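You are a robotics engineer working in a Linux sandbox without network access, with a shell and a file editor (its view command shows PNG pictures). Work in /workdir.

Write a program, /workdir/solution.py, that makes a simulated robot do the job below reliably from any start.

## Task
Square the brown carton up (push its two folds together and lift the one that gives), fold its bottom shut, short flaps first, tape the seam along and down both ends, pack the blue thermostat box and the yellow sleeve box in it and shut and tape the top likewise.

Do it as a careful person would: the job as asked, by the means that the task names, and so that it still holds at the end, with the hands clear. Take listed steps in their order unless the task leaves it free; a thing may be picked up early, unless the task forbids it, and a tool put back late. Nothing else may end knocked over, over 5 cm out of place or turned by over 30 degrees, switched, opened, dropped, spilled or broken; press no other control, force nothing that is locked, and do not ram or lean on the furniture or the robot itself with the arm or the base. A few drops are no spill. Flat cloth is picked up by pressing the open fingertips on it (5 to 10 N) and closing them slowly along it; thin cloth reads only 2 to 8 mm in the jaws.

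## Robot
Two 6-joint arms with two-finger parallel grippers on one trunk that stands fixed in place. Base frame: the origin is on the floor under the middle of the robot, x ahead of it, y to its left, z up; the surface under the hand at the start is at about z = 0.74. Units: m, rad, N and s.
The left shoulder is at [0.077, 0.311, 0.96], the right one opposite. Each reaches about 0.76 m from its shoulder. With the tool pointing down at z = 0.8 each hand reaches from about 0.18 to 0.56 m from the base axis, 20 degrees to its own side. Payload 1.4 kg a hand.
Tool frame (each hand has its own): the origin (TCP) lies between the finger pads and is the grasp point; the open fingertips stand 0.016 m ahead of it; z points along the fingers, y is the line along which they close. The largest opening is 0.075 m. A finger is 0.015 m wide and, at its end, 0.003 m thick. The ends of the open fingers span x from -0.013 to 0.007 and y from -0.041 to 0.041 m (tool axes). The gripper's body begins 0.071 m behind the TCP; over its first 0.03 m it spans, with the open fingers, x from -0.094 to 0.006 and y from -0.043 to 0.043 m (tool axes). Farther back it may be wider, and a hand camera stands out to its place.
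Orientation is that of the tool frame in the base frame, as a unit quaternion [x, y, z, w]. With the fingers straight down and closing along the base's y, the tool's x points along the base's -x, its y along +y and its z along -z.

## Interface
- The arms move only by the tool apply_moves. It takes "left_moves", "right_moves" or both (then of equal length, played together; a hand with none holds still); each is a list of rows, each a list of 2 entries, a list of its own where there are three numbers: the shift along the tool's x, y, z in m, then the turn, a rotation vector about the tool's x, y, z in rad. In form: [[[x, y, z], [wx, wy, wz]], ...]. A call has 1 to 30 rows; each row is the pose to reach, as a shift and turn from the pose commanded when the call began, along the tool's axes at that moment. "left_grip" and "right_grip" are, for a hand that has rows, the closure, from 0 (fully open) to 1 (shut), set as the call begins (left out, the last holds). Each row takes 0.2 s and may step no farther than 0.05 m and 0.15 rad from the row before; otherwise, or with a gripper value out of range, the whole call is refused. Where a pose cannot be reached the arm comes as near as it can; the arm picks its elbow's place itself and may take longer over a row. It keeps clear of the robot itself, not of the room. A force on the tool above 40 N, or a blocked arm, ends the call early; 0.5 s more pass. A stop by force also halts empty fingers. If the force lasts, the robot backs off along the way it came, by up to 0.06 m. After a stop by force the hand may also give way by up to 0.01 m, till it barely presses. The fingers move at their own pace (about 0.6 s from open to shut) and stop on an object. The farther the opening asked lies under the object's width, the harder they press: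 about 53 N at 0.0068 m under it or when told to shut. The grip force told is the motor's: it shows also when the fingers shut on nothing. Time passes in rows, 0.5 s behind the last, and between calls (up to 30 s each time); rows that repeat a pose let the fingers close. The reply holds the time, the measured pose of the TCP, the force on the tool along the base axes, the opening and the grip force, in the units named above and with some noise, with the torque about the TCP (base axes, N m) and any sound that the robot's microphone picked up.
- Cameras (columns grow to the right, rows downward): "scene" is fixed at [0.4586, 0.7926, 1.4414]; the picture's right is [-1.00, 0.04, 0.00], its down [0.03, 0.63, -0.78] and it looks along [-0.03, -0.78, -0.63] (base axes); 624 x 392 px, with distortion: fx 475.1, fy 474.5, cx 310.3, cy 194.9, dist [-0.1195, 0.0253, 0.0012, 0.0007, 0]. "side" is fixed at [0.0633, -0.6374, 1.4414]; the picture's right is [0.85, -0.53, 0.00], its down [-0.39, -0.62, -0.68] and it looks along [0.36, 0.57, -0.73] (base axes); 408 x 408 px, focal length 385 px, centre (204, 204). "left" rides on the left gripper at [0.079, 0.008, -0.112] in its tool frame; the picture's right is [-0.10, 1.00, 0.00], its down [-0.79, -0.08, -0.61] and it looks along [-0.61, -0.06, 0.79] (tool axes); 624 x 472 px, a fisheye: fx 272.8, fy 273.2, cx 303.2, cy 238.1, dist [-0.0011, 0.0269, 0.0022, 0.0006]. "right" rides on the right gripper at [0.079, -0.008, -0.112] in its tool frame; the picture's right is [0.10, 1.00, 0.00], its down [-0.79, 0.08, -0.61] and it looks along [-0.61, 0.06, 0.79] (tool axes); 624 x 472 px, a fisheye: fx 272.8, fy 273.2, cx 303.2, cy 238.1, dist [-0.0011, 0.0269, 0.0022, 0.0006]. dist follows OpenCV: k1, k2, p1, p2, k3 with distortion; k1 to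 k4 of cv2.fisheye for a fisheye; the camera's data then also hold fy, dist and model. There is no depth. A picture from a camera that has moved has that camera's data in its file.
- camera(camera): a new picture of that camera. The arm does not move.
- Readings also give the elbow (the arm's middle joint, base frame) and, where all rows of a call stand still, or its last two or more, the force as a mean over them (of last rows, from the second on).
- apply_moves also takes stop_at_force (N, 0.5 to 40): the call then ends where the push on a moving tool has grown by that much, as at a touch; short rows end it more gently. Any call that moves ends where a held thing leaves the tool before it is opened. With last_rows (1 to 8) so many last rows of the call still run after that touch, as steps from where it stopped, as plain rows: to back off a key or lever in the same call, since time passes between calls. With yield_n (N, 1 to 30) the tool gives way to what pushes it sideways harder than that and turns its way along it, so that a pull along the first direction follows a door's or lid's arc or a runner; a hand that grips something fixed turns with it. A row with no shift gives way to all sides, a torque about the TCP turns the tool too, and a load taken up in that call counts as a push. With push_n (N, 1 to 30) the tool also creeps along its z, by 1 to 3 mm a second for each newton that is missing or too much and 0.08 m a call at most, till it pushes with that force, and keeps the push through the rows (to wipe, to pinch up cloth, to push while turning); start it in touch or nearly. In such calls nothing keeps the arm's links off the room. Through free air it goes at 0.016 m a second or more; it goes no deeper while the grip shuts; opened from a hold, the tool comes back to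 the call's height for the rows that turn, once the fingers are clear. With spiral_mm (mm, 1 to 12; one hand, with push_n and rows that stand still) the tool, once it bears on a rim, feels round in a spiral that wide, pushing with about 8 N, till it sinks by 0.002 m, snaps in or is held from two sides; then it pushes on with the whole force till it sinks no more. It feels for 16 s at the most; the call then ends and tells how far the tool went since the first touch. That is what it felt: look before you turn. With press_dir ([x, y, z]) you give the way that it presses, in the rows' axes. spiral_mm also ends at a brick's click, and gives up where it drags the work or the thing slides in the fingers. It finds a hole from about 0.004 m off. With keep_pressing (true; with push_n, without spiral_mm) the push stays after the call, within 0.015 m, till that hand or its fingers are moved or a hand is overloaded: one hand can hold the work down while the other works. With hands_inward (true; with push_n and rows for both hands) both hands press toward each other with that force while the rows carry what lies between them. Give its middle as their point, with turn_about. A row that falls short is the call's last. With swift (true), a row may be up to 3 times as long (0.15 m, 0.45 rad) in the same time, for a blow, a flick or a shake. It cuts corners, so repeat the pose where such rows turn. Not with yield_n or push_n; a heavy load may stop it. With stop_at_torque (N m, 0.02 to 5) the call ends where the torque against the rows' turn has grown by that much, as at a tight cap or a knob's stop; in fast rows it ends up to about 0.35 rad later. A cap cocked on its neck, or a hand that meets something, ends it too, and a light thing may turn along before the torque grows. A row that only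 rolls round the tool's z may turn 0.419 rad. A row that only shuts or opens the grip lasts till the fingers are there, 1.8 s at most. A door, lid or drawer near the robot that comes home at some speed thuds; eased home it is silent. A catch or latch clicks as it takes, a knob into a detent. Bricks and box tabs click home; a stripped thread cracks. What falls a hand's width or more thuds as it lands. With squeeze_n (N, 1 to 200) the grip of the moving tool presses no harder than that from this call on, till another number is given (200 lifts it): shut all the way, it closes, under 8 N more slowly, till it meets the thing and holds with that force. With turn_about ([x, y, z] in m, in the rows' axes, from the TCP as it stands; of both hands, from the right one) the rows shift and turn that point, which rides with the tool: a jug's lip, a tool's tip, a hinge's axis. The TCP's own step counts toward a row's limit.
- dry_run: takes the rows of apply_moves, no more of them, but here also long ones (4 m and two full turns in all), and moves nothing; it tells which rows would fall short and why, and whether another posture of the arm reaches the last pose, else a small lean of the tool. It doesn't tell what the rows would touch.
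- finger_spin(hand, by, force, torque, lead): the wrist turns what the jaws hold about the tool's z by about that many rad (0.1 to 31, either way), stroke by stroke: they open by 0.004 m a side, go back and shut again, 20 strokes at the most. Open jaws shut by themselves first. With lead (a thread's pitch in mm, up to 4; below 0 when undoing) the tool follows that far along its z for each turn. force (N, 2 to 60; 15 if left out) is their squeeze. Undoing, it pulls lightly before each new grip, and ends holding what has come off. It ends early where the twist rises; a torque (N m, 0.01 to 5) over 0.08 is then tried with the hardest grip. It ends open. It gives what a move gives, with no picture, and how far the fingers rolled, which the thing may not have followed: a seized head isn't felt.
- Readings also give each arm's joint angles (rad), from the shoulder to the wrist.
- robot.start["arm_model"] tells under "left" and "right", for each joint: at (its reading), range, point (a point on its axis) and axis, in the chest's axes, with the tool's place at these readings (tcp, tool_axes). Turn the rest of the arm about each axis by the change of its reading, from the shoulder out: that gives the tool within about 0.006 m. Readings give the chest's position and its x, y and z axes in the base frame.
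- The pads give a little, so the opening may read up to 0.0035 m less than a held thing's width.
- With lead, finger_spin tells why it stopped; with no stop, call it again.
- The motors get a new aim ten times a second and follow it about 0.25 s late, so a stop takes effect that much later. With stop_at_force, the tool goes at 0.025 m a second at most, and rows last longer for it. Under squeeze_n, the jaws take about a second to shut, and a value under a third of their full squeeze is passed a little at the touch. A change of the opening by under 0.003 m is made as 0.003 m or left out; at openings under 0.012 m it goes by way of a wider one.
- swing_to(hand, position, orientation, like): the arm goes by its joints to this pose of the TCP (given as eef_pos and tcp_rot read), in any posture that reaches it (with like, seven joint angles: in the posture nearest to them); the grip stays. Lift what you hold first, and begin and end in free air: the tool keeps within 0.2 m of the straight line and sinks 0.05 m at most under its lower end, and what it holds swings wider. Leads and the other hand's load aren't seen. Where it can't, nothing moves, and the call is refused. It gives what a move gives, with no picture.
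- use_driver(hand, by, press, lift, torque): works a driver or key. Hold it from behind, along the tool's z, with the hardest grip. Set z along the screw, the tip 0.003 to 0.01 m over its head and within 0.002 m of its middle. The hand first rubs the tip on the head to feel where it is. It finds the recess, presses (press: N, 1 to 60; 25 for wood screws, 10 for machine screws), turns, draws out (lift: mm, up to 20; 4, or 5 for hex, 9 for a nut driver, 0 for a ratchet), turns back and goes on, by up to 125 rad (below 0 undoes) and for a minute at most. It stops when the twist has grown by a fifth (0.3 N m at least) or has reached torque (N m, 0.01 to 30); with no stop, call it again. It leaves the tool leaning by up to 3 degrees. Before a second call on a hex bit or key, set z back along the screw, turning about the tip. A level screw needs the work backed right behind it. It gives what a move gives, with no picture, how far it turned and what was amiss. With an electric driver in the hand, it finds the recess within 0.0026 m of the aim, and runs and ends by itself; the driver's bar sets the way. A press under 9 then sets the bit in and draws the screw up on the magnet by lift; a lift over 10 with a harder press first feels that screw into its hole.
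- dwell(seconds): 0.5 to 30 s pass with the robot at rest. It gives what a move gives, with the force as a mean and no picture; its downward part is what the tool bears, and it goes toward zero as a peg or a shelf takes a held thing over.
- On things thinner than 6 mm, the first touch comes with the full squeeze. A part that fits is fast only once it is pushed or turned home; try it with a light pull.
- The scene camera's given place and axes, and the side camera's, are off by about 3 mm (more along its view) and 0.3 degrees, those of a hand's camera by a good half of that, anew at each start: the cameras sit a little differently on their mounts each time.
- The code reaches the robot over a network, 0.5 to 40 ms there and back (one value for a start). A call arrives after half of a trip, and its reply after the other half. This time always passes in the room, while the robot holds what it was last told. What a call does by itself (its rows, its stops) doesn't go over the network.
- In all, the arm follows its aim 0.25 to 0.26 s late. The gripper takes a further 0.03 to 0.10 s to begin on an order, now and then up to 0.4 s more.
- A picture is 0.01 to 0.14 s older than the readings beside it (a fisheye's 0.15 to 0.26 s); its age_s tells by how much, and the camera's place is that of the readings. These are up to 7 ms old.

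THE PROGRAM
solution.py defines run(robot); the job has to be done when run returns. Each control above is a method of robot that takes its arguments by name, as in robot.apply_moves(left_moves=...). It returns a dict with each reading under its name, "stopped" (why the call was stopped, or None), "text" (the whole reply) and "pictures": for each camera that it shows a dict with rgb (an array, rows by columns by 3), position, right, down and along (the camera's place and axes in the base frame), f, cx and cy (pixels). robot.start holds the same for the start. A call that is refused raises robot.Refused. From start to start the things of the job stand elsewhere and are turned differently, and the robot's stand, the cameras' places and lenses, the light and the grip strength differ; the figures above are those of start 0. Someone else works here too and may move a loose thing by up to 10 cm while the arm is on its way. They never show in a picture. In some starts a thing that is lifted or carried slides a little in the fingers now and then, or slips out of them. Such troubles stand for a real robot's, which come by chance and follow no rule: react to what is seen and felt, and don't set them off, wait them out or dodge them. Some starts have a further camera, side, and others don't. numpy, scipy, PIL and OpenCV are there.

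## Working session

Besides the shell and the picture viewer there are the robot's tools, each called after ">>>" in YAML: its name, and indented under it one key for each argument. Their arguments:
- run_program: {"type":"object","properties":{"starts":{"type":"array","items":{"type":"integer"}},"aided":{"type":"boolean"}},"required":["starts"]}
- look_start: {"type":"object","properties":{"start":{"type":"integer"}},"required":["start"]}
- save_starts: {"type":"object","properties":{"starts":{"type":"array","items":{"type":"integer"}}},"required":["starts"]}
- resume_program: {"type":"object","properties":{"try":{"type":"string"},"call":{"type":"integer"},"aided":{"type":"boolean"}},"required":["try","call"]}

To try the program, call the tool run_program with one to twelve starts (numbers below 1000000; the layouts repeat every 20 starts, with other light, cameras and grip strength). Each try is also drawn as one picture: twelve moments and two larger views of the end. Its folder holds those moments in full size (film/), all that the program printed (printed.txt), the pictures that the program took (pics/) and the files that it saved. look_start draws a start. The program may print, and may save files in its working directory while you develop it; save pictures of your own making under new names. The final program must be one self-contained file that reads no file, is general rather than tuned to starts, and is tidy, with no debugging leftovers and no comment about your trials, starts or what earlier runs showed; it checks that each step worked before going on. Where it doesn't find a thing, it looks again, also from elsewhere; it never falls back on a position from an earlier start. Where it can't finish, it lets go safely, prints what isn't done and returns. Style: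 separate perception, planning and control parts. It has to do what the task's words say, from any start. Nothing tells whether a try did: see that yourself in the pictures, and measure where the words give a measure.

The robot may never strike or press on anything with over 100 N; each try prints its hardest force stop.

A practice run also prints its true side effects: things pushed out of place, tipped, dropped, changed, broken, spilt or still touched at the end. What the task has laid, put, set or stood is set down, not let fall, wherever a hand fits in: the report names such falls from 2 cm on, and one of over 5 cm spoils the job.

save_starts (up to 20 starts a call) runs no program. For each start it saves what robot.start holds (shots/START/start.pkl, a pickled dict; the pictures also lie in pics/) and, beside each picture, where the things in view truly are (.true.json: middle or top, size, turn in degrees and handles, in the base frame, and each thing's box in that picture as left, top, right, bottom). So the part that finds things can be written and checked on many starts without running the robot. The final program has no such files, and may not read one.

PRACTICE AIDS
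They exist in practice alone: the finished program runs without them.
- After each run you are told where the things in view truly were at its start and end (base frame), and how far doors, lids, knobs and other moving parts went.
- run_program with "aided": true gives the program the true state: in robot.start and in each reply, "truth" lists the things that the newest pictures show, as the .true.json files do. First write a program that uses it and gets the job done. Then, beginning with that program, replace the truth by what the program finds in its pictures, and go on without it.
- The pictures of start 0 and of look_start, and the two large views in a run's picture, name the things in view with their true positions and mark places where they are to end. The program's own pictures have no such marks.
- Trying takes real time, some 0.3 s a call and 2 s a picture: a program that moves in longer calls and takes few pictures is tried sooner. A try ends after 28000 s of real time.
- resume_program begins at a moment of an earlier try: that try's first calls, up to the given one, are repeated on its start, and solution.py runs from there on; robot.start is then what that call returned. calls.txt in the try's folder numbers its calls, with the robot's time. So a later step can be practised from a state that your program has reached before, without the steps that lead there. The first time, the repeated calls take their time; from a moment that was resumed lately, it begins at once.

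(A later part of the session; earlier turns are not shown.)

```bash
cd /workdir && cat src/g_steps.py src/i_flaps.py
```

```text
# ---------------------------------------------------------------------------------------------
# The job: getting ready
# ---------------------------------------------------------------------------------------------

BOXES = {"yellow sleeve box": "yellow", "blue thermostat box": "blue"}
FLAT = Carton(lying=True, wall=2.0)


def survey(cell):
    """Finds the carton and the leaflet from the fixed cameras, with the arms aside if need be."""
    for attempt in range(3):
        pictures = cell.eyes.take(*cell.eyes.fixed, *HANDS[:2 * attempt])
        carton, scores = search(FLAT, pictures, turn=60)
        if scores.max() > 0.7:
            break
        if attempt == 0:
            cell.rest(*HANDS)
        else:
            cell.travel("right", Pose([0.3, -0.3, 1.05], ry(-25) @ DOWN))
    else:
        raise Trouble("the carton is not to be seen")
    cell.things["carton"] = carton
    find_leaflet(cell, pictures)


def find_leaflet(cell, pictures):
    cell.screen(pictures, "leaflet")
    leaflet, scores = search(Leaflet(), pictures, turn=45)
    if scores.max() > 0.55:
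        cell.things["leaflet"] = leaflet
        log("leaflet", leaflet.x, leaflet.y, leaflet.yaw, scores) #dev


def calibrate(cell):
    """Learns how each arm truly stands, by looking at the flat carton in several postures."""
    body, eyes, doubts = cell.body, cell.eyes, Thing.doubts
    for hand in ("right", "left"):
        cell.rest(OTHER[hand])
        pictures = eyes.take(*eyes.fixed)
        carton = cell.measure([cell.things["carton"]], pictures)
        if hand == "right" or (carton and carton.moved_from(cell.things["carton"]) > 0.015):
            cell.things["carton"], doubts = carton or cell.things["carton"], Thing.doubts
        carton = cell.things["carton"]
        postures, _ = viewpoints(cell.room(hand), eyes.mounts[hand], carton.pose.p,
                                 far=0.45 if hand == "left" else 0.36, steepness=32)
        for q in spread_out(postures, body.q[hand], 5):
            cell.travel(hand, q)
            pictures += eyes.take(hand)
            pictures[-1].doubt = (0.0012, 0.2)
        pictures += eyes.take("scene")
        cell.screen(pictures, "carton")
        fit = Calibration(hand, carton, doubts, pictures)
        log_fit(fit); log("cal", hand, fit.arm.offsets / DEG, (fit.arm.base - IDEAL[hand].base) * 1e3, fit.arm.mount_error * [1e3, 1e3, 1e3, 1, 1, 1]) #dev
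        if fit.quality < 0.7 or (fit.match < 0.4 * fit.seen - 5).any():
            raise Trouble("the pictures of the carton do not agree")
        body.arms[hand], cell.things["carton"] = fit.arm, fit.thing
        doubts = {"x": 0.0005, "y": 0.0005, "yaw": 0.15}


def find_things(cell):
    """Finds the boxes and the tape gun. The calibrated cameras look where the fixed ones point."""
    cell.rest("right")
    pictures = cell.view("left", [0.46, 0.05, TABLE], [0.33, 0.15, 1.1], near=0.33, far=0.45)
    pictures += cell.view("right", [0.44, -0.6, TABLE], [0.33, -0.55, 1.05], near=0.3, far=0.42)
    pictures += cell.eyes.take(*cell.eyes.fixed)
    find_leaflet(cell, pictures)
    wanted = [(Box(name=name, colour=colour), 90) for name, colour in BOXES.items()]
    for thing, turn in wanted + [(Gun(), 180)]:
        cell.screen(pictures, thing.name)
        thing = search(thing, pictures, turn=turn)[0]
        hand = "left" if thing.y > -0.2 else "right"
        cell.things[thing.name] = (cell.measure([thing], pictures)
                                   or cell.seek([thing], (hand,), 0.4, turn))
    cell.unknown = []


# Taking and putting

def tip_at(point, R):
    """The tool's pose with its fingertips at a point."""
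    return Pose(point - R @ FINGERTIP, R)


def pressing(point, R, force):
    return Press(tip_at(point, R), force, point)


def hover(pose, height=0.035):
    """The pose from which a grasp is reached, and by which it is left."""
    return pose.backed(0.035).raised(height)


def grasp_ease(rooms, hand, pose):
    return ease(rooms, {hand: [pose, hover(pose, 0.01)]})


def close_on(cell, hand, name, grasp):
    """Shuts the hand on a thing, at this pose in the thing's frame. Returns whether it has it."""
    body, thing = cell.body, cell.things[name]
    body.grip([hand], 1, thing.squeeze, rows=7)
    if abs(body.opening[hand] - thing.thickness) > 0.006:
        body.grip([hand], 0.1)
        return False
    held = cell.held[hand] = cell.things.pop(name).but(origin=Pose()).at(grasp.inv())
    body.carried[hand] = [(held.weight, held.base @ held.centre)]
    cell.taken_from[hand] = thing.base
    cell.homes.setdefault(name, thing.base)
    return True


def take(cell, hand, name, plan):
    """Grasps a box or the gun. plan(thing) gives the tool's pose in the thing's frame, and the
    details of where the thing is to go, which are returned."""
    def stance(thing):
        grasp, details = plan(thing)
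        return {hand: hover(thing.base @ grasp)}, (grasp, details)

    thing, (grasp, details) = cell.approach(name, stance, grip=0)
    pose = thing.base @ grasp
    cell.body.move(step=0.018, rest=2, warily=True, **{hand: [hover(pose, 0.005), pose]})
    if not close_on(cell, hand, name, grasp):
        cell.body.move(rest=2, **{hand: [hover(pose, 0.005), hover(pose)]})
        cell.alternatives += thing.fallen()
        raise Trouble(f"the {name} is not between the fingers")
    return details


def lift(cell, hand, height):
    pose = cell.taken_from[hand].raised(height) @ cell.held[hand].base.inv()
    cell.body.move(step=0.012, rest=1, **{hand: [pose]})


def holds(cell, hand):
    return abs(cell.body.opening[hand] - cell.held[hand].thickness) < 0.01


def feel_and_look(cell, hand):
    """Checks that the hand still holds its thing, and measures how it sits in the fingers."""
    held, (picture,) = cell.held[hand], cell.eyes.take(hand)
    if not holds(cell, hand):
        raise Trouble(f"the {held.name} has slipped out of the fingers")
    tool = cell.body.arms[hand].tool(picture.joints)
    picture.doubt = (0.001, 0.15)
    fit = Fit(held.but(origin=tool), held.play, [picture], (40, 24, 12, 6, 4))
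    log_fit(fit) #dev
    if fit.quality > 0.5:
        cell.held[hand] = fit.thing.but(origin=Pose())
    return cell.held[hand]


def let_go(cell, hand, closure=0.0):
    """Opens the hand; its thing is then taken to lie under it."""
    body, held = cell.body, cell.held[hand]
    thing = held.but(origin=Thing.origin).at(body.pose(hand) @ held.base)
    cell.things[held.name] = thing.but(z=0.0, pitch=0.0, roll=0.0)
    cell.held[hand], body.carried[hand] = None, []
    body.grip([hand], closure)
    return cell.things[held.name]


def set_down(cell, hand, place):
    """Lowers the thing in the hand from just above a place, and lets go."""
    body = cell.body
    pose = place @ feel_and_look(cell, hand).base.inv()
    body.move(step=0.008, rest=2, **{hand: [pose.raised(0.012), pose]})
    body.carried[hand] = []
    body.move(step=0.006, **{hand: [pose]})
    name = let_go(cell, hand).name
    body.move(step=0.02, rest=2, **{hand: [hover(pose, 0.005), hover(pose)]})
    cell.look(name, (hand,))


def put(cell, hand, place):
    cell.travel(hand, place.raised(0.035) @ cell.held[hand].base.inv())
    set_down(cell, hand, place)


# Boxes

SLOTS = [(0.335, 0.205, 0), (0.495, 0.205, 0)]
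HANDOVERS = list(product((0.42, 0.36, 0.48), (0.0, -0.04), (0, 30, 60, -30)))


def box_grasps(box, tilts=(0, -15, 15, -30, 30, -45, -55), shifts=(0, -0.025, 0.025)):
    """The tool's poses across a box, the plainest first."""
    styles = sorted(product((0, 180), tilts, shifts), key=lambda s: abs(s[1]) + 1300 * abs(s[2]))
    return [Pose(R=rz(turn)) @ Pose([shift, 0, box.size[2] - 0.011], ry(tilt) @ DOWN)
            for turn, tilt, shift in styles]


def plan_box_move(cell, hand, box, spots):
    """A grasp and a place, at one of the spots (x, y, yaw), with which this hand can move it."""
    rooms = cell.rooms(box.name, opening=OPEN)
    spots = sorted(spots, key=lambda spot: abs(spot[0] - box.x) > 0.09)
    places = [on_table(x, y, yaw + turn) for x, y, yaw in spots for turn in (0, 180)]
    clear = [place for place in places if not any(
        block.distance(box.at(place).solids()[0].spheres()[:, :3]).min() < 0.03
        for block in cell.obstacles(box.name))]

    def ratings(grasp):
        return [min(grasp_ease(rooms, hand, place @ grasp), 0.015) for place in clear]

    def rate(grasp):
        rating = grasp_ease(rooms, hand, box.base @ grasp)
        return min(rating, max(ratings(grasp), default=-1)) if rating > 0 else rating

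    grasp = choose(box_grasps(box), rate, f"move the {box.name}", 0.015, 0.006)
    return grasp, clear[np.argmax(ratings(grasp))]


def move_box(cell, hand, name, spots):
    place = take(cell, hand, name, lambda box: plan_box_move(cell, hand, box, spots))
    lift(cell, hand, 0.035)
    put(cell, hand, place)


def plan_laying_flat(cell, hand, box):
    """A grasp, and the poses that tip a box over a long edge."""
    rooms = cell.rooms(box.name, opening=OPEN)

    def way(grasp, side):
        edge = Pose(Y * side * box.thickness / 2)
        poses = [box.base @ edge @ Pose(0.002 * Z, rx(-side * angle)) @ edge.inv() @ grasp
                 for angle in (0, 16, 32, 48)]
        return poses + [poses[-1].backed(0.05)]

    options = ((grasp, way(grasp, side)) for grasp, side in product(box_grasps(box), (1, -1)))
    return choose(options, lambda o: ease(rooms, {hand: o[1]}), f"lay the {box.name} flat", 0.012)


def lay_box_flat(cell, hand, name):
    way = take(cell, hand, name, lambda box: plan_laying_flat(cell, hand, box))
    cell.body.move(step=0.008, turn=4, rest=2, **{hand: way[:-1]})
    cell.alternatives += let_go(cell, hand).fallen()
    cell.body.move(step=0.008, rest=2, **{hand: [way[-1], way[-1].raised(0.03)]})
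    cell.look(name, (hand,))


def rake_box(cell, name):
    """Draws a box that is too far away to be grasped nearer, with a fingertip behind it."""
    def ways(box, hand, dip):
        out = unit((box.base.p - [0.25, 0, 0]) * [1, 1, 0])
        edge = np.min(BOX_SIZE[:2] / 2 / (np.abs(out @ box.base.R[:, :2]) + 1e-9))
        R = frame(cos(dip) * out - sin(dip) * Z, -out)
        stages = ((0, 0.065), (0.03, 0.055), (0.03, 0.02), (-0.06, 0.02), (-0.055, 0.07))
        return {hand: [tip_at(box.base.p + out * (edge + d) + Z * z, R) for d, z in stages]}

    def plan(box):
        rooms = cell.rooms(name)
        options = [ways(box, hand, dip) for dip in (65, 55, 48, 42) for hand in HANDS]
        return from_first(choose(options, lambda o: ease(rooms, o), f"reach the {name}", 0.012))

    chosen = cell.approach(name, plan, grip=1)[1]
    cell.body.move(step=0.012, rest=2, **chosen)
    cell.look(name, tuple(chosen))


def in_slot(box):
    return abs(wrap(box.yaw, 180)) < 12 and any(np.hypot(box.x - x, box.y - y) < 0.02
                                                for x, y, _ in SLOTS)


def possible(plan, *arguments):
    with suppress(Trouble):
        plan(*arguments)
        return True
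    return False


def advance_a_box(cell, boxes):
    """Does the best thing that can be done to bring one of the boxes nearer to a slot."""
    for (hand, spots), box in product((("left", SLOTS), ("right", HANDOVERS)), boxes):
        if box.on_side and possible(plan_laying_flat, cell, hand, box):
            return lay_box_flat(cell, hand, box.name)
        if not box.on_side and possible(plan_box_move, cell, hand, box, spots):
            return move_box(cell, hand, box.name, spots)
    return rake_box(cell, max(boxes, key=lambda box: box.x).name)


def clear_the_table(cell):
    """Lines the boxes up on the left, out of the way. The right hand passes on a far one."""
    for _ in range(8):
        boxes = [cell.things[name] for name in BOXES if name in cell.things]
        waiting = sorted((box for box in boxes if not in_slot(box)), key=lambda box: -box.y)
        if not waiting:
            return
        advance_a_box(cell, waiting)
        cell.rest("right")
    raise Trouble("the boxes do not stay where they are put")


# Flaps

LONG_FLAP = {"left": "near", "right": "far"}
BENT, CREASED = 25.0, 44.0
BAR_REACH = 0.056
BAR_TIP, BAR_HEEL = np.array([-0.004, 0, 0.016]), np.array([-0.09, 0, -0.052])


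def creasing_ways(carton, pitch):
    """Both hands' poses that bend the short flaps in and let them up again. The fingers' sloping
    sides meet the flaps' edges and so press the carton down, which keeps it from shearing."""
    def on_flap(hand, bend):
        lean = np.interp(bend, (0, 30, 95), (-5, 5, 25))
        out = np.interp(bend, (0, 25), (0.009, 0.005))
        flap = carton.flap(hand, bend)
        R = carton.rim.R @ ry(-pitch) @ rx(-SIDE[hand] * lean) @ DOWN
        return pressing(flap @ [out, 0, 0.06], R, -flap.R[:, 0] * 3 * max(bend, 0) / 90)

    bends = (-22, -5, 10, 25, 40, 55, 70, 85, 98, 70, 45, 25)
    return {hand: [on_flap(hand, bend) for bend in bends] for hand in HANDS}


def short_flap_ways(carton, azimuth):
    """The poses in which the right fingers' sloping edge, like a bar, comes down on the edge of the
    right flap, while the left fingertip tucks the left flap under it. Neither may slide on the
    card, which would drag the carton along."""
    rim = carton.rim

    def tip(bend):
        flap = carton.flap("left", bend)
        point = flap @ [0.005, 0, 0.05] - 0.03 * rim.R[:, 0]
        return pressing(point, rim.R @ ry(-9) @ rx(-40) @ DOWN, -flap.R[:, 0] * 2.5 * bend / 90)

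    def bar(bend, force):
        R = rim.R @ frame(heading(azimuth, 53), Z)
        edge = carton.flap("right", bend) @ [CARD / 2, 0, FLAP]
        pose = Pose(edge + rim.R @ [0.017, BAR_REACH + LENGTH / 2 - FLAP, 0] - R @ BAR_TIP, R)
        return Press(pose, -force * Z, pose @ ((BAR_TIP + BAR_HEEL) / 2))

    shares = np.linspace(0, 1, 7)
    left = [tip(np.interp(share, (0, 0.67), (carton.left, 84))) for share in shares]
    right = [bar(np.interp(share, (0, 1), (carton.right, 90)), 6 * share ** 2) for share in shares]
    return {"left": [tip(carton.left - 25), *left, left[-1].raised(0.015), left[-1].backed(0.08)],
            "right": [right[0].raised(0.025), *right, right[-1], right[-1]]}


def flap_grip(carton, hand, bend, pitch, lead=0, back=0.0):
    """The pose in which a hand holds its long flap by the end. With a lead, the hand is rolled
    ahead of the flap."""
    R = ry(-lead) @ frame([0, cos(pitch), -sin(pitch)], -SIDE[hand] * Z)
    return (carton.flap(LONG_FLAP[hand], bend) @ Pose([0, -0.092, 0.054], R)).backed(back)


def long_flap_way(carton, hand, pitch, lead):
    """Poses that take a long flap, crease it and bring it back to about where it will rest."""
    bend = getattr(carton, LONG_FLAP[hand])
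    way = [flap_grip(carton, hand, bend, pitch, max(lead - bend, 0), back) for back in (0.05, 0)]
    return way + [flap_grip(carton, hand, max(further, bend), pitch)
                  for further in (25, 38, 52, 66, 82, 62, CREASED)]


def crease_short_flaps(cell):
    """Gives the short flaps a first bend. Once they lean inward, they keep the carton square."""
    def plan(carton):
        rooms, options = cell.rooms("carton"), (creasing_ways(carton, pitch) for pitch in (18, 25, 32))
        return from_first(choose(options, lambda o: ease(rooms, o), "crease the short flaps"))

    bring_to_hand(cell)
    carton, ways = cell.approach("carton", plan, grip=1)
    if abs(carton.wall - 90) > 8:
        raise Trouble("the carton has not stayed square")
    cell.expect(carton.but(wall=90.0, left=48.0, right=48.0))
    cell.body.move(step=0.009, rest=2, **ways)
    carton = cell.look("carton")
    if min(carton.left, carton.right) < BENT:
        raise Trouble("the short flaps have not been creased")


def fold_short_flaps(cell):
    """Folds the short flaps and leaves the right hand lying across them."""
    def plan(carton):
        rooms = cell.rooms("carton")
        options = (short_flap_ways(carton, azimuth) for azimuth in (90, 96, 85))
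        return from_first(choose(options, lambda o: ease(rooms, o), "fold the short flaps", 0.015))

    carton, ways = cell.approach("carton", plan, grip=1)
    cell.expect(carton.but(left=90.0, right=90.0))
    cell.engaged.add("right")
    cell.body.move(step=0.007, rest=2, **ways)
    tell('bar') #dev
    if cell.body.pose("right").p[2] > ways["right"][-1].p[2] + 0.02:
        raise Trouble("the short flaps have not gone down")
    cell.alternatives = []


def take_long_flap(cell, hand):
    """Grips the hand's long flap. Returns the poses that crease it, and the hand's pitch."""
    def plan(carton):
        bar = carton.rim.inv() @ cell.body.pose("right") @ BAR_TIP
        if "right" in cell.engaged and abs(bar[1] - BAR_REACH) > 0.02:
            raise Trouble("the short flaps are not both held down")
        wide, shut = cell.rooms("carton", opening=OPEN), cell.rooms("carton")
        pitches = (20, 15, 25, 10, 30, 5) if hand == "left" else (30, 35, 25, 40, 20, 45)
        way, pitch = choose(
            ((long_flap_way(carton, hand, pitch, lead), pitch)
             for pitch, lead in product(pitches, (0, 15, 22))),
            lambda o: min(ease(wide, {hand: o[0][:2]}), ease(shut, {hand: o[0][2:]})),
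            f"fold the {LONG_FLAP[hand]} flap", 0.018)
        return {hand: way[0]}, (way, pitch)

    way, pitch = cell.approach("carton", plan, grip=0)[1]
    cell.body.move(step=0.01, **{hand: way[:2]})
    if not pinch_card(cell, hand):
        raise Trouble(f"the {LONG_FLAP[hand]} flap is not between the fingers")
    return way[2:], pitch


def bend_flap(cell, hand, way, rest=2, lag=8):
    """Rolls a hand with its flap. A flap that jams holds it back and pries the fingers apart."""
    cell.body.move(step=0.01, turn=5, rest=rest, **{hand: way})
    if not 0.0012 < cell.body.opening[hand] < 0.008 or cell.body.lag(hand)[1] > lag:
        raise Trouble(f"the {LONG_FLAP[hand]} flap has jammed or slipped out of the fingers")


def crease_long_flap(cell, hand, way):
    cell.expect(cell.things["carton"].but(**{LONG_FLAP[hand]: CREASED}))
    bend_flap(cell, hand, way[:-2], rest=4, lag=18)
    tell('down') #dev
    bend_flap(cell, hand, way[-2:], rest=0)
    cell.alternatives = []


def carry(cell, place, pitch):
    """Slides the carton to a place by its near flap, which the left hand holds."""
    carton = cell.things["carton"]
    start, end = (flap_grip(c, "left", CREASED, pitch) for c in (carton, carton.at(place)))
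    cell.expect(carton.at(place))
    cell.body.move(step=0.012, turn=3, rest=3, left=[start.raised(0.004), end.raised(0.004), end])


def fold_flaps(cell):
    """Folds the short flaps, creases the long ones over them, and brings the carton to where its
    seam can be taped."""
    body = cell.body
    bring_to_hand(cell)
    if cell.things["carton"].near < BENT:
        fold_short_flaps(cell)
    way, pitch = take_long_flap(cell, "left")
    bend_flap(cell, "left", way[:2])
    if "right" in cell.engaged:
        bar = body.pose("right")
        body.move(step=0.015, right=[bar.raised(0.02), bar.backed(0.12).raised(0.02)])
        cell.engaged.discard("right")
    crease_long_flap(cell, "left", way[2:])
    crease_long_flap(cell, "right", take_long_flap(cell, "right")[0])
    release_card(cell, "right")
    tell('far up') #dev
    cell.rest("right")
    carry(cell, taping_place(cell, pitch), pitch)
    release_card(cell, "left")
    tell('carried') #dev
    rim = cell.things["carton"].rim
    cell.go_to_view("right", rim.p, rim @ [-0.03, -0.27, 0.13])
    carton = cell.look("carton")
    if min(carton.near, carton.far) < BENT:
        raise Trouble("the long flaps have not been creased")
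```

```bash
cd /workdir && cat src/h_carton.py
```

```text
# ---------------------------------------------------------------------------------------------
# The job: the carton
# ---------------------------------------------------------------------------------------------

def drawn_back(cell, carton, gap=0.015):
    """The carton, as much nearer to the robot as it needs to be to keep off the leaflet."""
    if "leaflet" not in cell.things:
        return carton
    corners = cell.things["leaflet"].board.inv() @ carton.hull().corners()
    return carton.but(x=carton.x - max(0, (corners[:, 0].max() + gap) / cos(28)))


def flat_place(cell):
    return max((drawn_back(cell, FLAT.but(x=0.42, y=-0.145, yaw=yaw)) for yaw in (-15, -8, 0)),
               key=lambda carton: carton.x - 0.001 * carton.yaw)


def slide_into_place(cell):
    """Drags the flat carton, with a fingertip of each hand, to where it can be worked on."""
    body, goal = cell.body, flat_place(cell)

    def way(carton, hand, azimuth, dip, x):
        R = frame(heading(azimuth, dip), -X)
        spots = [carton.base.toward(goal.base, share) @ [x, 0.13 * SIDE[hand], 0.009]
                 for share in np.linspace(0, 1, 5)]
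        drag = 2.5 * unit(spots[-1] - spots[0])
        return ([tip_at(spots[0] + 0.05 * Z, R), tip_at(spots[0], R), pressing(spots[0], R, -7 * Z)]
                + [pressing(spot, R, drag - 7 * Z) for spot in spots[1:]]
                + [tip_at(spots[-1], R), tip_at(spots[-1] + 0.06 * Z, R)])

    def plan(carton):
        rooms = cell.rooms("carton")
        left = choose((way(carton, "left", *style)
                       for style in product((-60, -80), (60, 50, 40), (0, -0.03, 0.03, 0.07))),
                      lambda w: ease(rooms, {"left": w[1:]}), "slide the carton", 0.025)
        right = choose((way(carton, "right", *style)
                        for style in product((30, 90, 140), (75, 60), (0, 0.03, 0.06))),
                       lambda w: ease(rooms, {"left": left[1:], "right": w[1:]}),
                       "slide the carton", 0.022)
        return from_first({"left": left, "right": right})

    for allowed in (0.02, 0.025, 0.035):
        if cell.things["carton"].moved_from(goal) < allowed:
            return
        ways = cell.approach("carton", plan, grip=1)[1]
        cell.expect(goal)
        body.move(step=0.012, rest=2, **{hand: way[:3] for hand, way in ways.items()})
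        body.move(step=0.012, rest=2, **{hand: way[3:-2] for hand, way in ways.items()})
        body.move(rest=3, **{hand: way[-2:] for hand, way in ways.items()})
        cell.look("carton")
    if cell.things["carton"].moved_from(goal) > 0.04:
        raise Trouble("the flat carton does not slide")


class Folds:
    """The poses in which the edges of the fingertips bear right on the lying carton's two folds.
    Only there does a squeeze open it. 'lag' is how much higher each hand feels the table."""

    def __init__(self, carton):
        self.front = carton.base @ Pose(Y * (WIDTH * cos(carton.wall) + LENGTH) / 2)
        self.lag = dict.fromkeys(HANDS, 0.0)

    def edge(self, hand, spot, force):
        R = self.front.R @ frame(heading(-80, 37) if hand == "left" else heading(85, 45), -X)
        tip = self.front.raised(self.lag[hand]) @ spot - 0.003 * R[:, 1] * np.sign(R[2, 1])
        return pressing(tip, R, self.front.R @ force)

    @staticmethod
    def chord(wall):
        return np.array([0, -LENGTH - WIDTH * cos(wall), CARD + WIDTH * sin(wall)])

    def left(self, push=0.0, out=0.0, down=0.0):
        return self.edge("left", [0, out, 0.0048], [0, -push, -down])

    def right(self, wall, push=0.0, out=0.0):
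        chord = self.chord(wall)
        return self.edge("right", chord - out * Y, -push * unit(chord))

    def squeezing(self, walls, push):
        return {"left": [self.left(0.8 * push, down=3)], "right": [self.right(w, push) for w in walls]}

    def astride(self, wall, push=0.0, out=0.0):
        """The right hand's half-open jaws astride the raised fold, with a tip on either wall."""
        dip, opening = max(45, wall / 2), OPEN * (1 - AJAR)
        R, depth = self.front.R @ frame(heading(85, dip), -X), opening * cos(dip)
        inward = depth / np.tan(max(wall, dip) * DEG) + opening * sin(dip) / 2
        tips = self.front @ (self.chord(wall) + [0, inward - out, (CARD - depth) / 2])
        return pressing(tips, R, push * R[:, 2])

    def outside(self, wall, pose):
        """How far a pose of the right hand is outside the fold of a carton that is open so far."""
        return (pose.p - self.right(wall).p) @ self.front.R @ unit(self.chord(wall))


def set_tips_to_folds(cell):
    """Feels for the table beside the folds, and closes in on them."""
    def plan(carton):
        folds = Folds(carton)
        return {"left": folds.left(out=0.025).raised(0.04),
                "right": folds.right(carton.wall, out=0.025).raised(0.035)}, folds

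    carton, folds = cell.approach("carton", plan, grip=1)
    body, wall = cell.body, carton.wall
    touches = {"left": folds.left(out=0.018, down=2),
               "right": folds.edge("right", folds.chord(wall) * Y + [0, -0.018, 0.0042], -2 * Z)}
    body.move(step=0.012, rest=3, **{hand: [p, p.raised(-0.005)] for hand, p in touches.items()})
    folds.lag = {hand: body.pose(hand).p[2] - pose.p[2] for hand, pose in touches.items()}
    log('lag', folds.lag) #dev
    if max(folds.lag.values()) > 0.005:
        body.move(rest=2, **{hand: [pose.raised(0.06)] for hand, pose in touches.items()})
        for name in [*BOXES, "tape gun"]:
            cell.look(name)
        raise Trouble("something lies in the way beside the carton")
    body.move(step=0.005, rest=2, left=[folds.left(0, 0.01, 1), folds.left(0, 0.002, 2)],
              right=[folds.right(wall, out=0.018), folds.right(wall, out=0.008)])
    body.move(step=0.005, rest=2, **folds.squeezing([wall], 6))
    return carton, folds


def open_carton(cell):
    """Pushes the flat carton's two folds together and lifts the right one as it gives."""
    flat, folds = set_tips_to_folds(cell)
    body, wall, rest = cell.body, 40, flat.wall
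    cell.expect(flat, flat.sheared(25.0, "near"))
    with suppress(Stopped):
        body.move(step=0.008, rest=2, **folds.squeezing(np.linspace(flat.wall, wall, 6), 8))
        for push in (11, 14, 17, 20, 24):
            if folds.outside(wall, body.pose("right")) > 0.008:
                body.move(step=0.004, rest=3, **folds.squeezing([wall], push))
    tell('half'); log(folds.outside(wall, body.pose("right"))) #dev
    opened = cell.measure([flat.sheared(wall, "near")], cell.eyes.take("scene", *HANDS), 0.01, 5)
    if opened and opened.wall > 25:
        body.move(step=0.015, **folds.squeezing(np.linspace(wall, 85, 6), 3))
        wall, rest = 85, 36.0
    body.move(step=0.02, **folds.squeezing(np.linspace(wall, rest - 2, 6), 1))
    body.move(rest=2, left=[folds.left(out=0.025).raised(0.02)],
              right=[folds.right(rest, out=0.03), folds.right(rest, out=0.04).raised(0.02)])
    cell.expect(flat.sheared(max(rest, 10.0), "near"))
    cell.look("carton")


def crease_walls(cell):
    """Takes the raised fold on until the walls are bent well past square, since they spring back.
    The left fingertip keeps the carton from sliding until the wall leans over it."""
    def plan(carton):
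        folds = Folds(carton)
        return {"left": folds.left(out=0.025).raised(0.02),
                "right": folds.astride(carton.wall, out=0.06).raised(0.01)}, folds

    body, (carton, folds) = cell.body, cell.approach("carton", plan, grip=1)
    cell.expect(carton.sheared(64.0, "near"))
    body.grip(["right"], AJAR, rows=2)
    body.move(step=0.01, left=[folds.left(out=0.008), folds.left(down=3)],
              right=[folds.astride(carton.wall, out=0.014).raised(0.009)]
              + [folds.astride(wall, 2) for wall in np.linspace(carton.wall, 110, 8)])
    tell('110') #dev
    body.move(step=0.008, rest=4, right=[folds.astride(wall, 3) for wall in (117, 124, 131)],
              left=[folds.left(out=out).raised(0.4 * out) for out in (0, 0.015, 0.06)])
    tell('far') #dev
    body.move(step=0.02, rest=2, left=[folds.left(out=0.1).raised(0.08)],
              right=[folds.astride(wall) for wall in np.linspace(132, 58, 8)]
              + [folds.astride(58).backed(0.06)])
    cell.look("carton")


def make_room_for_folds(cell):
    clear_the_table(cell)
    if cell.things["carton"].moved_from(flat_place(cell)) > 0.04:
        slide_into_place(cell)
    if not out_of_the_way(cell.things["tape gun"].base):
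        lay_gun_ready(cell)


def square_up(cell):
    """Walls that spring back far have not been bent enough to stay square."""
    for wanted in (60, 58, 55, 52):
        if cell.things["carton"].wall < 5:
            make_room_for_folds(cell)
        if cell.things["carton"].wall < 15:
            open_carton(cell)
        if cell.things["carton"].wall >= 15:
            crease_walls(cell)
        if cell.things["carton"].wall > wanted:
            return
    raise Trouble("the carton has not opened")


def pinch_card(cell, hand):
    """Shuts a hand on a flap. Returns whether it has it."""
    cell.engaged.add(hand)
    cell.body.grip([hand], 1, rows=6)
    return 0.0012 < cell.body.opening[hand] < 0.012


def release_card(cell, hand):
    """Opens a hand on a flap and draws it off along its fingers."""
    body = cell.body
    pose = body.pose(hand)
    body.move(grip=AJAR, rest=3, **{hand: [pose]})
    body.move(step=0.012, rest=2, **{hand: [pose.backed(0.06)]})
    cell.engaged.discard(hand)


STANDING_PLACES = [Carton(x=0.345, y=-0.08, yaw=9), Carton(x=0.345, y=-0.1, yaw=6)]
EDGE_GRIPS = [Pose([0, along, 0.06], rx(skew) @ frame(-Z, side * Y))
              for skew, along, side in product((30, 15, 0, 45), (0.035, 0), (-1, 1))]


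def tipping(carton, goal, first_bend, grip):
    """The right hand's poses that take the lying carton's upper flap and stand it up as the goal."""
    edge = np.array([-WIDTH * sin(carton.wall) / 2 - CARD, 0, -HEIGHT / 2 - FLAP])
    hinge = carton.pose.inv() @ carton.hinge("far")
    poses = []
    for angle, bend in ((0, first_bend), (20, first_bend - 17), (45, 0), (60, 0), (75, -3), (90, -5)):
        share = min(angle / 60, 1)
        R = rz(carton.yaw + share * (goal.yaw - carton.yaw)) @ ry(angle - 90)
        foot = (1 - share) * (carton.pose @ edge) + share * (goal.pose @ edge)
        poses.append(Pose(foot - R @ edge, R) @ hinge @ Pose(R=ry(bend)) @ grip)
    low = poses[0].raised(0.012 - 0.06 * sin(first_bend))
    return [low.shifted(-0.04 * carton.base.R[:, 0]), low] + poses


def stand_up(cell):
    """Takes the lying carton by its upper flap and stands it on its far end. The hand holds on."""
    def plan(carton):
        wide, shut = cell.rooms("carton", opening=OPEN), cell.rooms("carton")
        goals = [place.sheared(carton.wall, "far") for place in STANDING_PLACES]
        styles = list(product((32, 45, 55), EDGE_GRIPS))
        goal, way = choose(
            ((goal, tipping(carton, goal, *style)) for goal, style in product(goals, styles)),
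            lambda o: min(ease(wide, {"right": o[1][:3]}), ease(shut, {"right": o[1][3:]})),
            "stand the carton up", 0.022)
        return {"right": way[0]}, (goal, way)

    body, (goal, way) = cell.body, cell.approach("carton", plan, grip=0)[1]
    body.move(step=0.01, right=way[:3])
    if not pinch_card(cell, "right"):
        raise Trouble("the upper flap is not between the fingers")
    cell.expect(goal)
    body.move(step=0.012, turn=2.5, right=way[3:], rest=3)
    body.relax("right")
    tell('stood') #dev


def draw_into_place(cell):
    """Takes the standing carton by its far flap and slides it into its place. The hand holds on."""
    def plan(carton):
        rooms = cell.rooms("carton", opening=OPEN)
        goal = carton.at(STANDING_PLACES[0].sheared(carton.wall, "far").base)
        first, last = (c.flap("far", carton.far) for c in (carton, goal))
        grips = [Pose(grip.p, ry(-lean) @ grip.R) for lean in (0, 12) for grip in EDGE_GRIPS]
        way = choose(([(first @ grip).backed(0.05), first @ grip, last @ grip] for grip in grips),
                     lambda w: ease(rooms, {"right": w}), "take the far flap", 0.015, -0.005)
        return {"right": way[0]}, (goal, way)

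    goal, way = cell.approach("carton", plan, grip=0)[1]
    cell.body.move(step=0.01, right=way[:2])
    if not pinch_card(cell, "right"):
        raise Trouble("the far flap is not between the fingers")
    cell.expect(goal)
    cell.body.move(step=0.01, turn=2.5, rest=3, right=way[2:])


def true_up(cell):
    """While the right hand holds the far flap, the left fingertip pushes the near wall along until
    the carton stays square."""
    def push(carton, wall, style, out=0.0):
        point = carton.sheared(wall, "far").walls()["left"][1] @ [0.005 + out, 0.05, 0.03]
        return tip_at(point, carton.base.R @ frame(heading(*style), -X))

    def way(carton, goal, style):
        return [push(carton, carton.wall, style, 0.035)] + [
            push(carton, wall, style) for wall in np.linspace(carton.wall, goal, 6)]

    def plan(carton):
        if carton.lying:
            raise Trouble("the carton has not stood up")
        rooms, held = cell.rooms("carton"), [cell.body.pose("right")] * 7
        style = choose(product((-80, -65, -50), (35, 25, 45)),
                       lambda s: ease(rooms, {"left": way(carton, 110, s), "right": held}),
                       "square the carton")
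        return {"left": way(carton, 90, style)[0]}, style

    body, (carton, style) = cell.body, cell.approach("carton", plan, 1, HANDS)
    for goal in (96.0, 100.0, 108.0, 116.0):
        if carton.wall > 95:
            back = carton.base.R[:, 1] * WIDTH * cos(carton.wall)
            cell.expect(carton.sheared(90.0, "near"))
            body.move(step=0.006, rest=2, right=[body.pose("right").shifted(back)])
        elif carton.wall < 86:
            cell.expect(carton.sheared(90.0, "far"))
            body.move(step=0.01, rest=3, left=way(carton, goal, style))
            tell(f'pushed {goal:.0f}') #dev
            body.move(step=0.012, rest=2, left=way(carton.sheared(75, "far"), goal, style)[::-1])
        else:
            break
        carton = cell.look("carton")
    release_card(cell, "right")
    tell('free') #dev
    if abs(carton.wall - 90) > 8:
        raise Trouble("the carton does not stay square")


def stand_bottom_up(cell):
    (stand_up if cell.things["carton"].lying else draw_into_place)(cell)
    true_up(cell)


def between_tips(hand, pivot, yaw, pitch, force=0.0, out=0.0):
    """A fingertip on the carton's end wall, on the line along the seam through a pivot."""
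    outward = rz(yaw) @ Y * SIDE[hand]
    R = rz(yaw) @ ry(-pitch) @ frame([0, -SIDE[hand], -1], -X)
    return pressing(pivot + outward * (LENGTH / 2 + 0.004 + out), R, -force * outward)


def squeezing_way(hand, stages):
    """A hand's poses that squeeze the carton, take it through stages (pivot, yaw, pitch) and let
    it go."""
    way = [between_tips(hand, *stages[0], 0, out) for out in (0.035, 0.005)]
    for a, b in zip(stages, stages[1:]):
        way += [between_tips(hand, *[u + share * (v - u) for u, v in zip(a, b)], 7)
                for share in (0, 0.33, 0.67)]
    return way + [between_tips(hand, *stages[-1], *push) for push in ((7, 0), (0, 0.003), (0, 0.035))]


def squeeze_along(cell, options, goal, *others):
    """Takes the carton between two fingertips to a goal. options(carton) gives lists of stages,
    from which each hand picks its own. Returns what the carton has become."""
    def plan(carton):
        rooms = cell.rooms("carton")
        return from_first({hand: choose((squeezing_way(hand, stages) for stages in options(carton)),
                                        lambda way: ease(rooms, {hand: way}),
                                        "take the carton between them", 0.012) for hand in HANDS})

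    body, ways = cell.body, cell.approach("carton", plan, grip=1)[1]
    cell.expect(goal, *others)
    body.move(step=0.006, rest=2, **{hand: way[:3] for hand, way in ways.items()})
    body.move(step=0.01, turn=3, rest=2, **{hand: way[3:-2] for hand, way in ways.items()})
    tell('rolled') #dev
    body.move(step=0.008, rest=2, **{hand: way[-2:] for hand, way in ways.items()})
    return cell.look("carton")


def roll(cell, spot, landed, goal, goal_spot, *others):
    """Takes the carton by a spot on the near side of its end walls, and rolls it a quarter turn
    away from the robot; its weight swings it the way that the hands turn. Then it is slid from
    where it has landed to its goal."""
    def options(carton):
        first, down, last = carton.pose @ spot, landed.pose @ goal_spot, goal.pose @ goal_spot
        corners = (carton.hull().corners() - first) @ carton.base.R
        radius = np.hypot(corners[:, 0].max(), corners[:, 2].min())
        ready = np.array([np.clip(first[0], 0.365, 0.39), down[1], first[2]])
        high = np.array([down[0] - 0.42 * radius, down[1], TABLE + radius + 0.01])
        return [[(first, carton.yaw, pitch), (ready, 0, 52 - spared), (high, 0, 20),
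                 (high, 0, spared - 12), ((high + down) / 2 + 0.005 * Z, 0, spared - 12),
                 (down, 0, spared - 12), (last, goal.yaw, 5)]
                for spared in (0, 4, 8) for pitch in (52 - spared, 38, 24, 10)]

    return squeeze_along(cell, options, goal, *others)


def shift(cell, **place):
    """Slides the upright carton to a place, unless it is about there."""
    goal = drawn_back(cell, cell.things["carton"].but(**place))
    if goal.moved_from(cell.things["carton"]) > 0.025:
        squeeze_along(cell, lambda carton: [
            [(c.pose @ [0, 0, 0.015], c.yaw, pitch) for c in (carton, goal)]
            for pitch in (10, 24, -5)], goal)


PACKING_PLACE = {"x": 0.365, "y": -0.005, "yaw": 20.0}


def bring_to_hand(cell):
    """Sees to it that the carton stands square, and where its flaps can be folded."""
    carton = cell.things["carton"]
    if carton.upright:
        shift(cell, **PACKING_PLACE)
    elif abs(carton.wall - 90) > 8 or carton.moved_from(STANDING_PLACES[0]) > 0.045:
        cell.rest("left")
        stand_bottom_up(cell)


def turn_over(cell):
    """Rolls the carton from its top flaps onto its side, and from there onto its taped bottom."""
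    carton = cell.things["carton"]
    lying = drawn_back(cell, Carton(lying=True, under=90.0, x=0.43, y=-0.05))
    upright = drawn_back(cell, Carton(under=90.0, x=0.42, y=-0.05))
    goal = drawn_back(cell, upright.but(**PACKING_PLACE))
    if carton.under < 45:
        carton = roll(cell, [-0.04, 0, -0.009], lying, lying, [0.04, 0, 0.009], upright)
    if carton.lying:
        carton = roll(cell, [0, 0, 0.033], upright, goal, [0, 0, 0.033])
    if not carton.upright:
        raise Trouble("the carton has not rolled over")
```

```bash
cd /workdir && cat src/j_tape.py
```

```text
# ---------------------------------------------------------------------------------------------
# The job: tape
# ---------------------------------------------------------------------------------------------

# The gun is moved with the camera toward its handle's end, and used with it toward the nose.
MOVING_GRASPS = [Pose([-0.064, HANDLE[1], 0.026], frame(heading(0, dip), -X)) for dip in (62, 52, 42)]
WORKING_GRASP = Pose([-0.064, HANDLE[1], 0.024], frame(heading(0, 76), X))


def gun_ease(cell, places, grasps):
    rooms = cell.rooms("tape gun", opening=OPEN)
    return min(grasp_ease(rooms, "right", place @ grasp) for place, grasp in product(places, grasps))


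def move_gun(cell, place):
    def plan(gun):
        return choose(MOVING_GRASPS, lambda grasp: gun_ease(cell, [gun.base, place], [grasp]),
                      "move the tape gun", 0.01, -0.03), place

    take(cell, "right", "tape gun", plan)
    start, grasp = cell.taken_from["right"], cell.held["right"].base.inv()
    cell.body.move(step=0.012, turn=4, rest=2, right=[
        start.toward(place, share).raised(0.014) @ grasp for share in np.linspace(0, 1, 4)])
    set_down(cell, "right", place)


def out_of_the_way(place):
    """Whether the gun leaves room there for a hand beside the flat carton."""
    return (place @ ROLL)[1] < -0.545


def lay_gun_ready(cell):
    """Turns the gun on the table until the hand can take it the way that it is used."""
    cell.look("tape gun", ("right",))
    for _ in range(3):
        gun = cell.things["tape gun"]
        if out_of_the_way(gun.base) and gun_ease(cell, [gun.base], [WORKING_GRASP]) > 0.01:
            return
        spots = product(np.arange(0.36, 0.5, 0.03), np.arange(-0.64, -0.5, 0.03), (35, 45, 55))
        spots = sorted(spots, key=lambda s: np.hypot(s[0] - gun.x, s[1] - gun.y) + 0.001 * s[2])
        places = filter(out_of_the_way, (on_table(*spot) for spot in spots))
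        move_gun(cell, choose(places, lambda place: gun_ease(
            cell, [place], [MOVING_GRASPS[0], WORKING_GRASP]), "turn the tape gun"))
    raise Trouble("the tape gun does not lie so that it can be used")


def put_gun_back(cell):
    """Lays the gun where it was found or, if that is at the end of the reach, a little nearer."""
    if "tape gun" not in cell.homes:
        return
    home = cell.homes["tape gun"]
    nearer = (home @ Pose(R=rz(-10))).shifted([-0.016, 0.016, 0])
    place = choose((home.toward(nearer, share) for share in (0, 0.5, 1)),
                   lambda p: gun_ease(cell, [p], MOVING_GRASPS[:1]), "put the gun back", 0.005, -1)
    for allowed in (0.012, 0.015, 0.02):
        if cell.things["tape gun"].base.near(place, allowed, 10):
            return
        move_gun(cell, place)
    raise Trouble("the tape gun is not back in its place")


# The roller's path, as (along the seam, above the rim, lean of the gun, push along, push down).
END, TOP, DEPTH = LENGTH / 2 + CARD + 0.012, CARD / 2 + 0.012, 0.05
WAITING = (-END - 0.04, 0.02, 10, 0, 0)
ONTO_FIRST_END = [(-END - 0.025, -DEPTH, 10, 0, 0), (-END, -DEPTH, 10, 0, 0), (-END, -DEPTH, 10, 5, 0)]
UP_FIRST_END = [(-END, -0.005, 10, 5, 0)]
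FIRST_HALF = [(-END, 0.01, 10, 3, 0), (-0.113, 0.024, 10, 2, 0), (-0.097, 0.024, 10, 0, 0),
              (-0.092, TOP, 10, 1, 4), (-0.04, TOP, 0, 1, 4), (0, TOP, -5, 1, 4)]
SECOND_HALF = [(0.04, TOP, 15, 0, 4), (0.095, TOP, 49, 0, 4), (0.105, TOP, 49, 0, 3),
               (0.117, TOP, 49, 0, 0), (END + 0.005, 0.006, 49, 0, 0), (END + 0.003, -0.005, 49, 0, 0),
               (END, -0.008, 49, -4, 0), (END, -DEPTH, 49, -4, 0)]
CUTTING = [(END, -DEPTH, 31, -4, 0)]
LEAVING = [(END + 0.02, -0.04, 27, 0, 0), (END + 0.025, 0, 12, 0, 0), (END + 0.02, 0.04, 3, 0, 0)]
NOSE_DOWN = np.array([[0, 0, -1.0], [0, -1, 0], [-1, 0, 0]])


def roller_way(carton, held, path):
    """The right hand's poses that take the roller of the gun it holds along a path."""
    rim, way = carton.rim, []
    for y, z, lean, along, down in path:
        R, roller = rim.R @ rx(-lean) @ NOSE_DOWN, rim @ [0, y, z]
        pose = Pose(roller - R @ ROLLER, R) @ held.base.inv()
        way.append(Press(pose, rim.R @ [0, along, -down], roller))
    return way


def holding(carton, azimuth, height, force=0.0):
    """The left fingers' sloping edge across the seam, ahead of the roller."""
    R, point = carton.rim.R @ frame(heading(azimuth, 56), Z), carton.rim @ [0, 0.06, height]
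    return Press(Pose(point - R @ (BAR_TIP + BAR_HEEL) / 2, R), -force * Z, point)


def keeping(carton, azimuth, height, force=0.0):
    """The left fingertip on the far flap, beside the roller's path."""
    R = carton.rim.R @ frame(heading(azimuth, 47), Z)
    return pressing(carton.rim @ [0.056, 0.072, height], R, -force * Z)


def taping_styles(cell, carton):
    """How easy it is to tape a carton, and the best styles of holding and of keeping it."""
    held = Gun(origin=Pose()).at(WORKING_GRASP.inv())
    rooms = {"left": cell.room("left", ["carton"], 0.0, alone=True),
             "right": cell.room("right", ["carton"], 0.022, held, alone=True)}
    first = roller_way(carton, held, [WAITING, ONTO_FIRST_END[0], FIRST_HALF[-2]])
    last = roller_way(carton, held, [*SECOND_HALF[:2], SECOND_HALF[4], SECOND_HALF[-1], *LEAVING])
    hold = max((ease(rooms, {"right": first, "left": [holding(carton, style, height)
                                                      for height in (0.075, 0, 0)]}), style)
               for style in range(-163, -145, 3))
    keep = max((ease(rooms, {"right": last, "left": [keeping(carton, style, 0)] * len(last)}), style)
               for style in range(-154, -133, 4))
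    return min(hold[0], keep[0]), hold[1], keep[1]


def taping_place(cell, pitch):
    carton = cell.things["carton"].but(near=CREASED, far=CREASED)
    rooms = cell.rooms("carton")

    def there(spot):
        return drawn_back(cell, carton.at(on_table(*spot)), 0.01)

    def rate(spot):
        leaving = [flap_grip(there(spot), "left", CREASED, pitch, back=back) for back in (0, 0.06)]
        return min(taping_styles(cell, there(spot))[0], ease(rooms, {"left": leaving}))

    spots = product((0.395, 0.41), (-0.1, -0.08, -0.12, -0.14), (39, 42, 36, 33, 30))
    return there(choose(spots, rate, "tape the carton", 0.019, -0.012)).base


def hold_flaps_shut(cell):
    """Presses both long flaps down with the left hand. Returns the styles of taping."""
    def plan(carton):
        _, hold, keep = taping_styles(cell, carton)
        log('styles', _, hold, keep) #dev
        return {"left": holding(carton, hold, 0.085)}, (hold, keep)

    carton, (hold, keep) = cell.approach("carton", plan, 1, HANDS)
    stages = ((0.065, 0), (0.05, 2), (0.035, 6), (0.02, 10), (0.002, 13))
    way = [holding(carton, hold, *stage) for stage in stages]
    cell.engaged.add("left")
    cell.things["carton"] = carton.but(**dict.fromkeys(FLAPS, 90.0))
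    cell.body.move(step=0.008, rest=3, left=way)
    log('held', cell.body.pose("left").p - way[-1].p) #dev
    if abs(cell.body.pose("left").p[2] - way[-1].p[2]) > 0.025:
        raise Trouble("the long flaps have not gone down flat")
    cell.look("carton")
    return hold, keep


def lay_tape(cell, hold, keep):
    """Rolls the tape up one end, along the seam and down the other end, and cuts it there."""
    body, carton = cell.body, cell.things["carton"]
    cell.travel("right", roller_way(carton, cell.held["right"], [WAITING])[0])
    held = feel_and_look(cell, "right")

    def roll(path, step=0.005, rest=0):
        body.heard = ""
        body.move(step=step, turn=3, rest=rest, right=roller_way(carton, held, path))
        tell_gun(carton, path[-1]) #dev
        return body.heard

    roll([WAITING] + ONTO_FIRST_END[:1], 0.015)
    roll(ONTO_FIRST_END[1:], rest=3)
    if "rip" not in roll(UP_FIRST_END):
        raise Trouble("the tape does not catch on the carton")
    roll(FIRST_HALF, 0.006)
    body.move(step=0.012, rest=2, left=[holding(carton, hold, height) for height in (0.002, 0.025)] + [
        keeping(carton, keep, *stage) for stage in ((0.025, 0), (0.003, 0), (0.003, 10))])
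    roll(SECOND_HALF[:2])
    roll(SECOND_HALF[2:])
    if "snap" not in roll(CUTTING, rest=3):
        raise Trouble("the tape has not been cut")
    body.move(step=0.015, right=roller_way(carton, held, LEAVING))
    body.move(step=0.015, left=[keeping(carton, keep, 0.003),
                                keeping(carton, keep, 0.04).shifted(0.02 * carton.rim.R[:, 0])])
    cell.engaged.discard("left")


def inspect_tape(cell):
    rim = cell.things["carton"].rim
    pictures = []
    for hand in HANDS:
        end = rim @ [0, SIDE[hand] * LENGTH / 2, 0]
        with suppress(Trouble):
            pictures += cell.view(hand, end, rim @ [0, SIDE[hand] * 0.29, 0.11],
                                  near=0.14, far=0.32, steepness=15)
    pictures += cell.eyes.take(*cell.eyes.fixed)
    cell.things["carton"] = cell.measure([cell.things["carton"]], pictures) or cell.things["carton"]


def tape_seam(cell):
    lay_gun_ready(cell)
    hold, keep = hold_flaps_shut(cell)
    place = take(cell, "right", "tape gun", lambda gun: (WORKING_GRASP, gun.base))
    lift(cell, "right", 0.045)
    lay_tape(cell, hold, keep)
    put(cell, "right", place)
    inspect_tape(cell)


# ---------------------------------------------------------------------------------------------
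# The job: packing
# ---------------------------------------------------------------------------------------------

def floor(cell):
    """The height of what the next box is set on."""
    return 2 * CARD + len(cell.packed) * BOX_SIZE[2]


def way_in(carton, height, across=0.0):
    """The left hand's poses down into the carton. It is as long as the carton, so it goes in
    upright and along the seam."""
    return [carton.base @ Pose([across, -0.003, z], rz(-90) @ ry(-tilt) @ DOWN)
            for z, tilt in ((0.24, 14), (0.16, 5), (0.11, 0), (height, 0))]


def go_over_carton(cell, grip=None):
    carton, ways = cell.approach("carton", lambda c: from_first({"left": way_in(c, 0.04)}), grip, HANDS)
    if any(cell.barred("left", cell.body.arms["left"].joints(pose)) for pose in ways["left"]):
        cell.rest("right")
    return carton


def find_inside(cell, box):
    """The box as it lies in the carton, if the left hand sees it there from above."""
    pictures = cell.eyes.take("left")
    guess = box.at(cell.things["carton"].base @ Pose(Z * floor(cell), rz(90)))
    guess, scores = search(guess, pictures, 0.05, 50)
    log('inside', scores) #dev
    return cell.measure([guess], pictures, 0.01, 5) or guess if scores[0] > 0.25 else None


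def take_from_inside(cell, name):
    """Lifts a box that has fallen into the carton. Returns whether the fingers have got it."""
    carton, box = go_over_carton(cell, 0.05), cell.things[name]
    across = (carton.base.inv() @ box.base).p[0]
    if abs(across) > 0.025:
        return False
    way = way_in(carton, floor(cell) + 0.038, np.clip(across, -0.015, 0.015))
    cell.body.move(step=0.008, rest=2, left=way)
    grasp = box.base.inv() @ way[-1]
    got = close_on(cell, "left", name, Pose(grasp.p * [1, 0, 1], rz(180) @ DOWN))
    cell.body.move(step=0.012, rest=2, left=way[2::-1])
    return got


def plan_packing(cell, box):
    rooms = cell.rooms(box.name, opening=OPEN)
    return choose(box_grasps(box, (0,), (0,)), lambda grasp: ease(rooms, {"left": [box.base @ grasp]}),
                  f"take the {box.name}"), None


def lower_into_carton(cell):
    """Sets the box in the left hand down in the middle of the carton, on the one before."""
    carton = go_over_carton(cell)
    lowest = feel_and_look(cell, "left").blocks()[0].corners()[:, 2].max()
    way = way_in(carton, floor(cell) + lowest - 0.002)
    cell.body.move(step=0.012, rest=3, left=way)
    tell('in') #dev
    if cell.body.pose("left").p[2] > way[-1].p[2] + 0.018:
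        raise Trouble("a box does not go down into the carton")
    box = let_go(cell, "left", 0.12)
    cell.body.move(step=0.015, rest=2, left=way[2::-1])
    tell('out', 'left'); log(_D['truth'].get(box.name)) #dev
    if not find_inside(cell, box):
        cell.lost[box.name] = "left"
        raise Trouble(f"the {box.name} is not to be seen in the carton")


def pack_box(cell, name):
    if cell.things[name].z > 0:
        take_from_inside(cell, name)
    else:
        if cell.things[name].on_side or not possible(plan_packing, cell, cell.things[name]):
            shift(cell, x=0.365, y=-0.1, yaw=5.0)
            clear_the_table(cell)
        shift(cell, **PACKING_PLACE)
        middle = cell.things["carton"].rim.p
        cell.go_to_view("right", middle, middle + [0, -0.4, 0.22], near=0.38, far=0.5, steepness=20)
        take(cell, "left", name, lambda box: plan_packing(cell, box))
        lift(cell, "left", 0.035)
    if cell.held["left"]:
        lower_into_carton(cell)
    cell.packed.append(cell.things.pop(name).name)


def pack(cell):
    """Packs the nearer box first, so that none is carried over the other."""
    boxes = [cell.things[name] for name in BOXES if name not in cell.packed]
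    for box in sorted(boxes, key=lambda box: (box.z == 0, box.x)):
        pack_box(cell, box.name)
```

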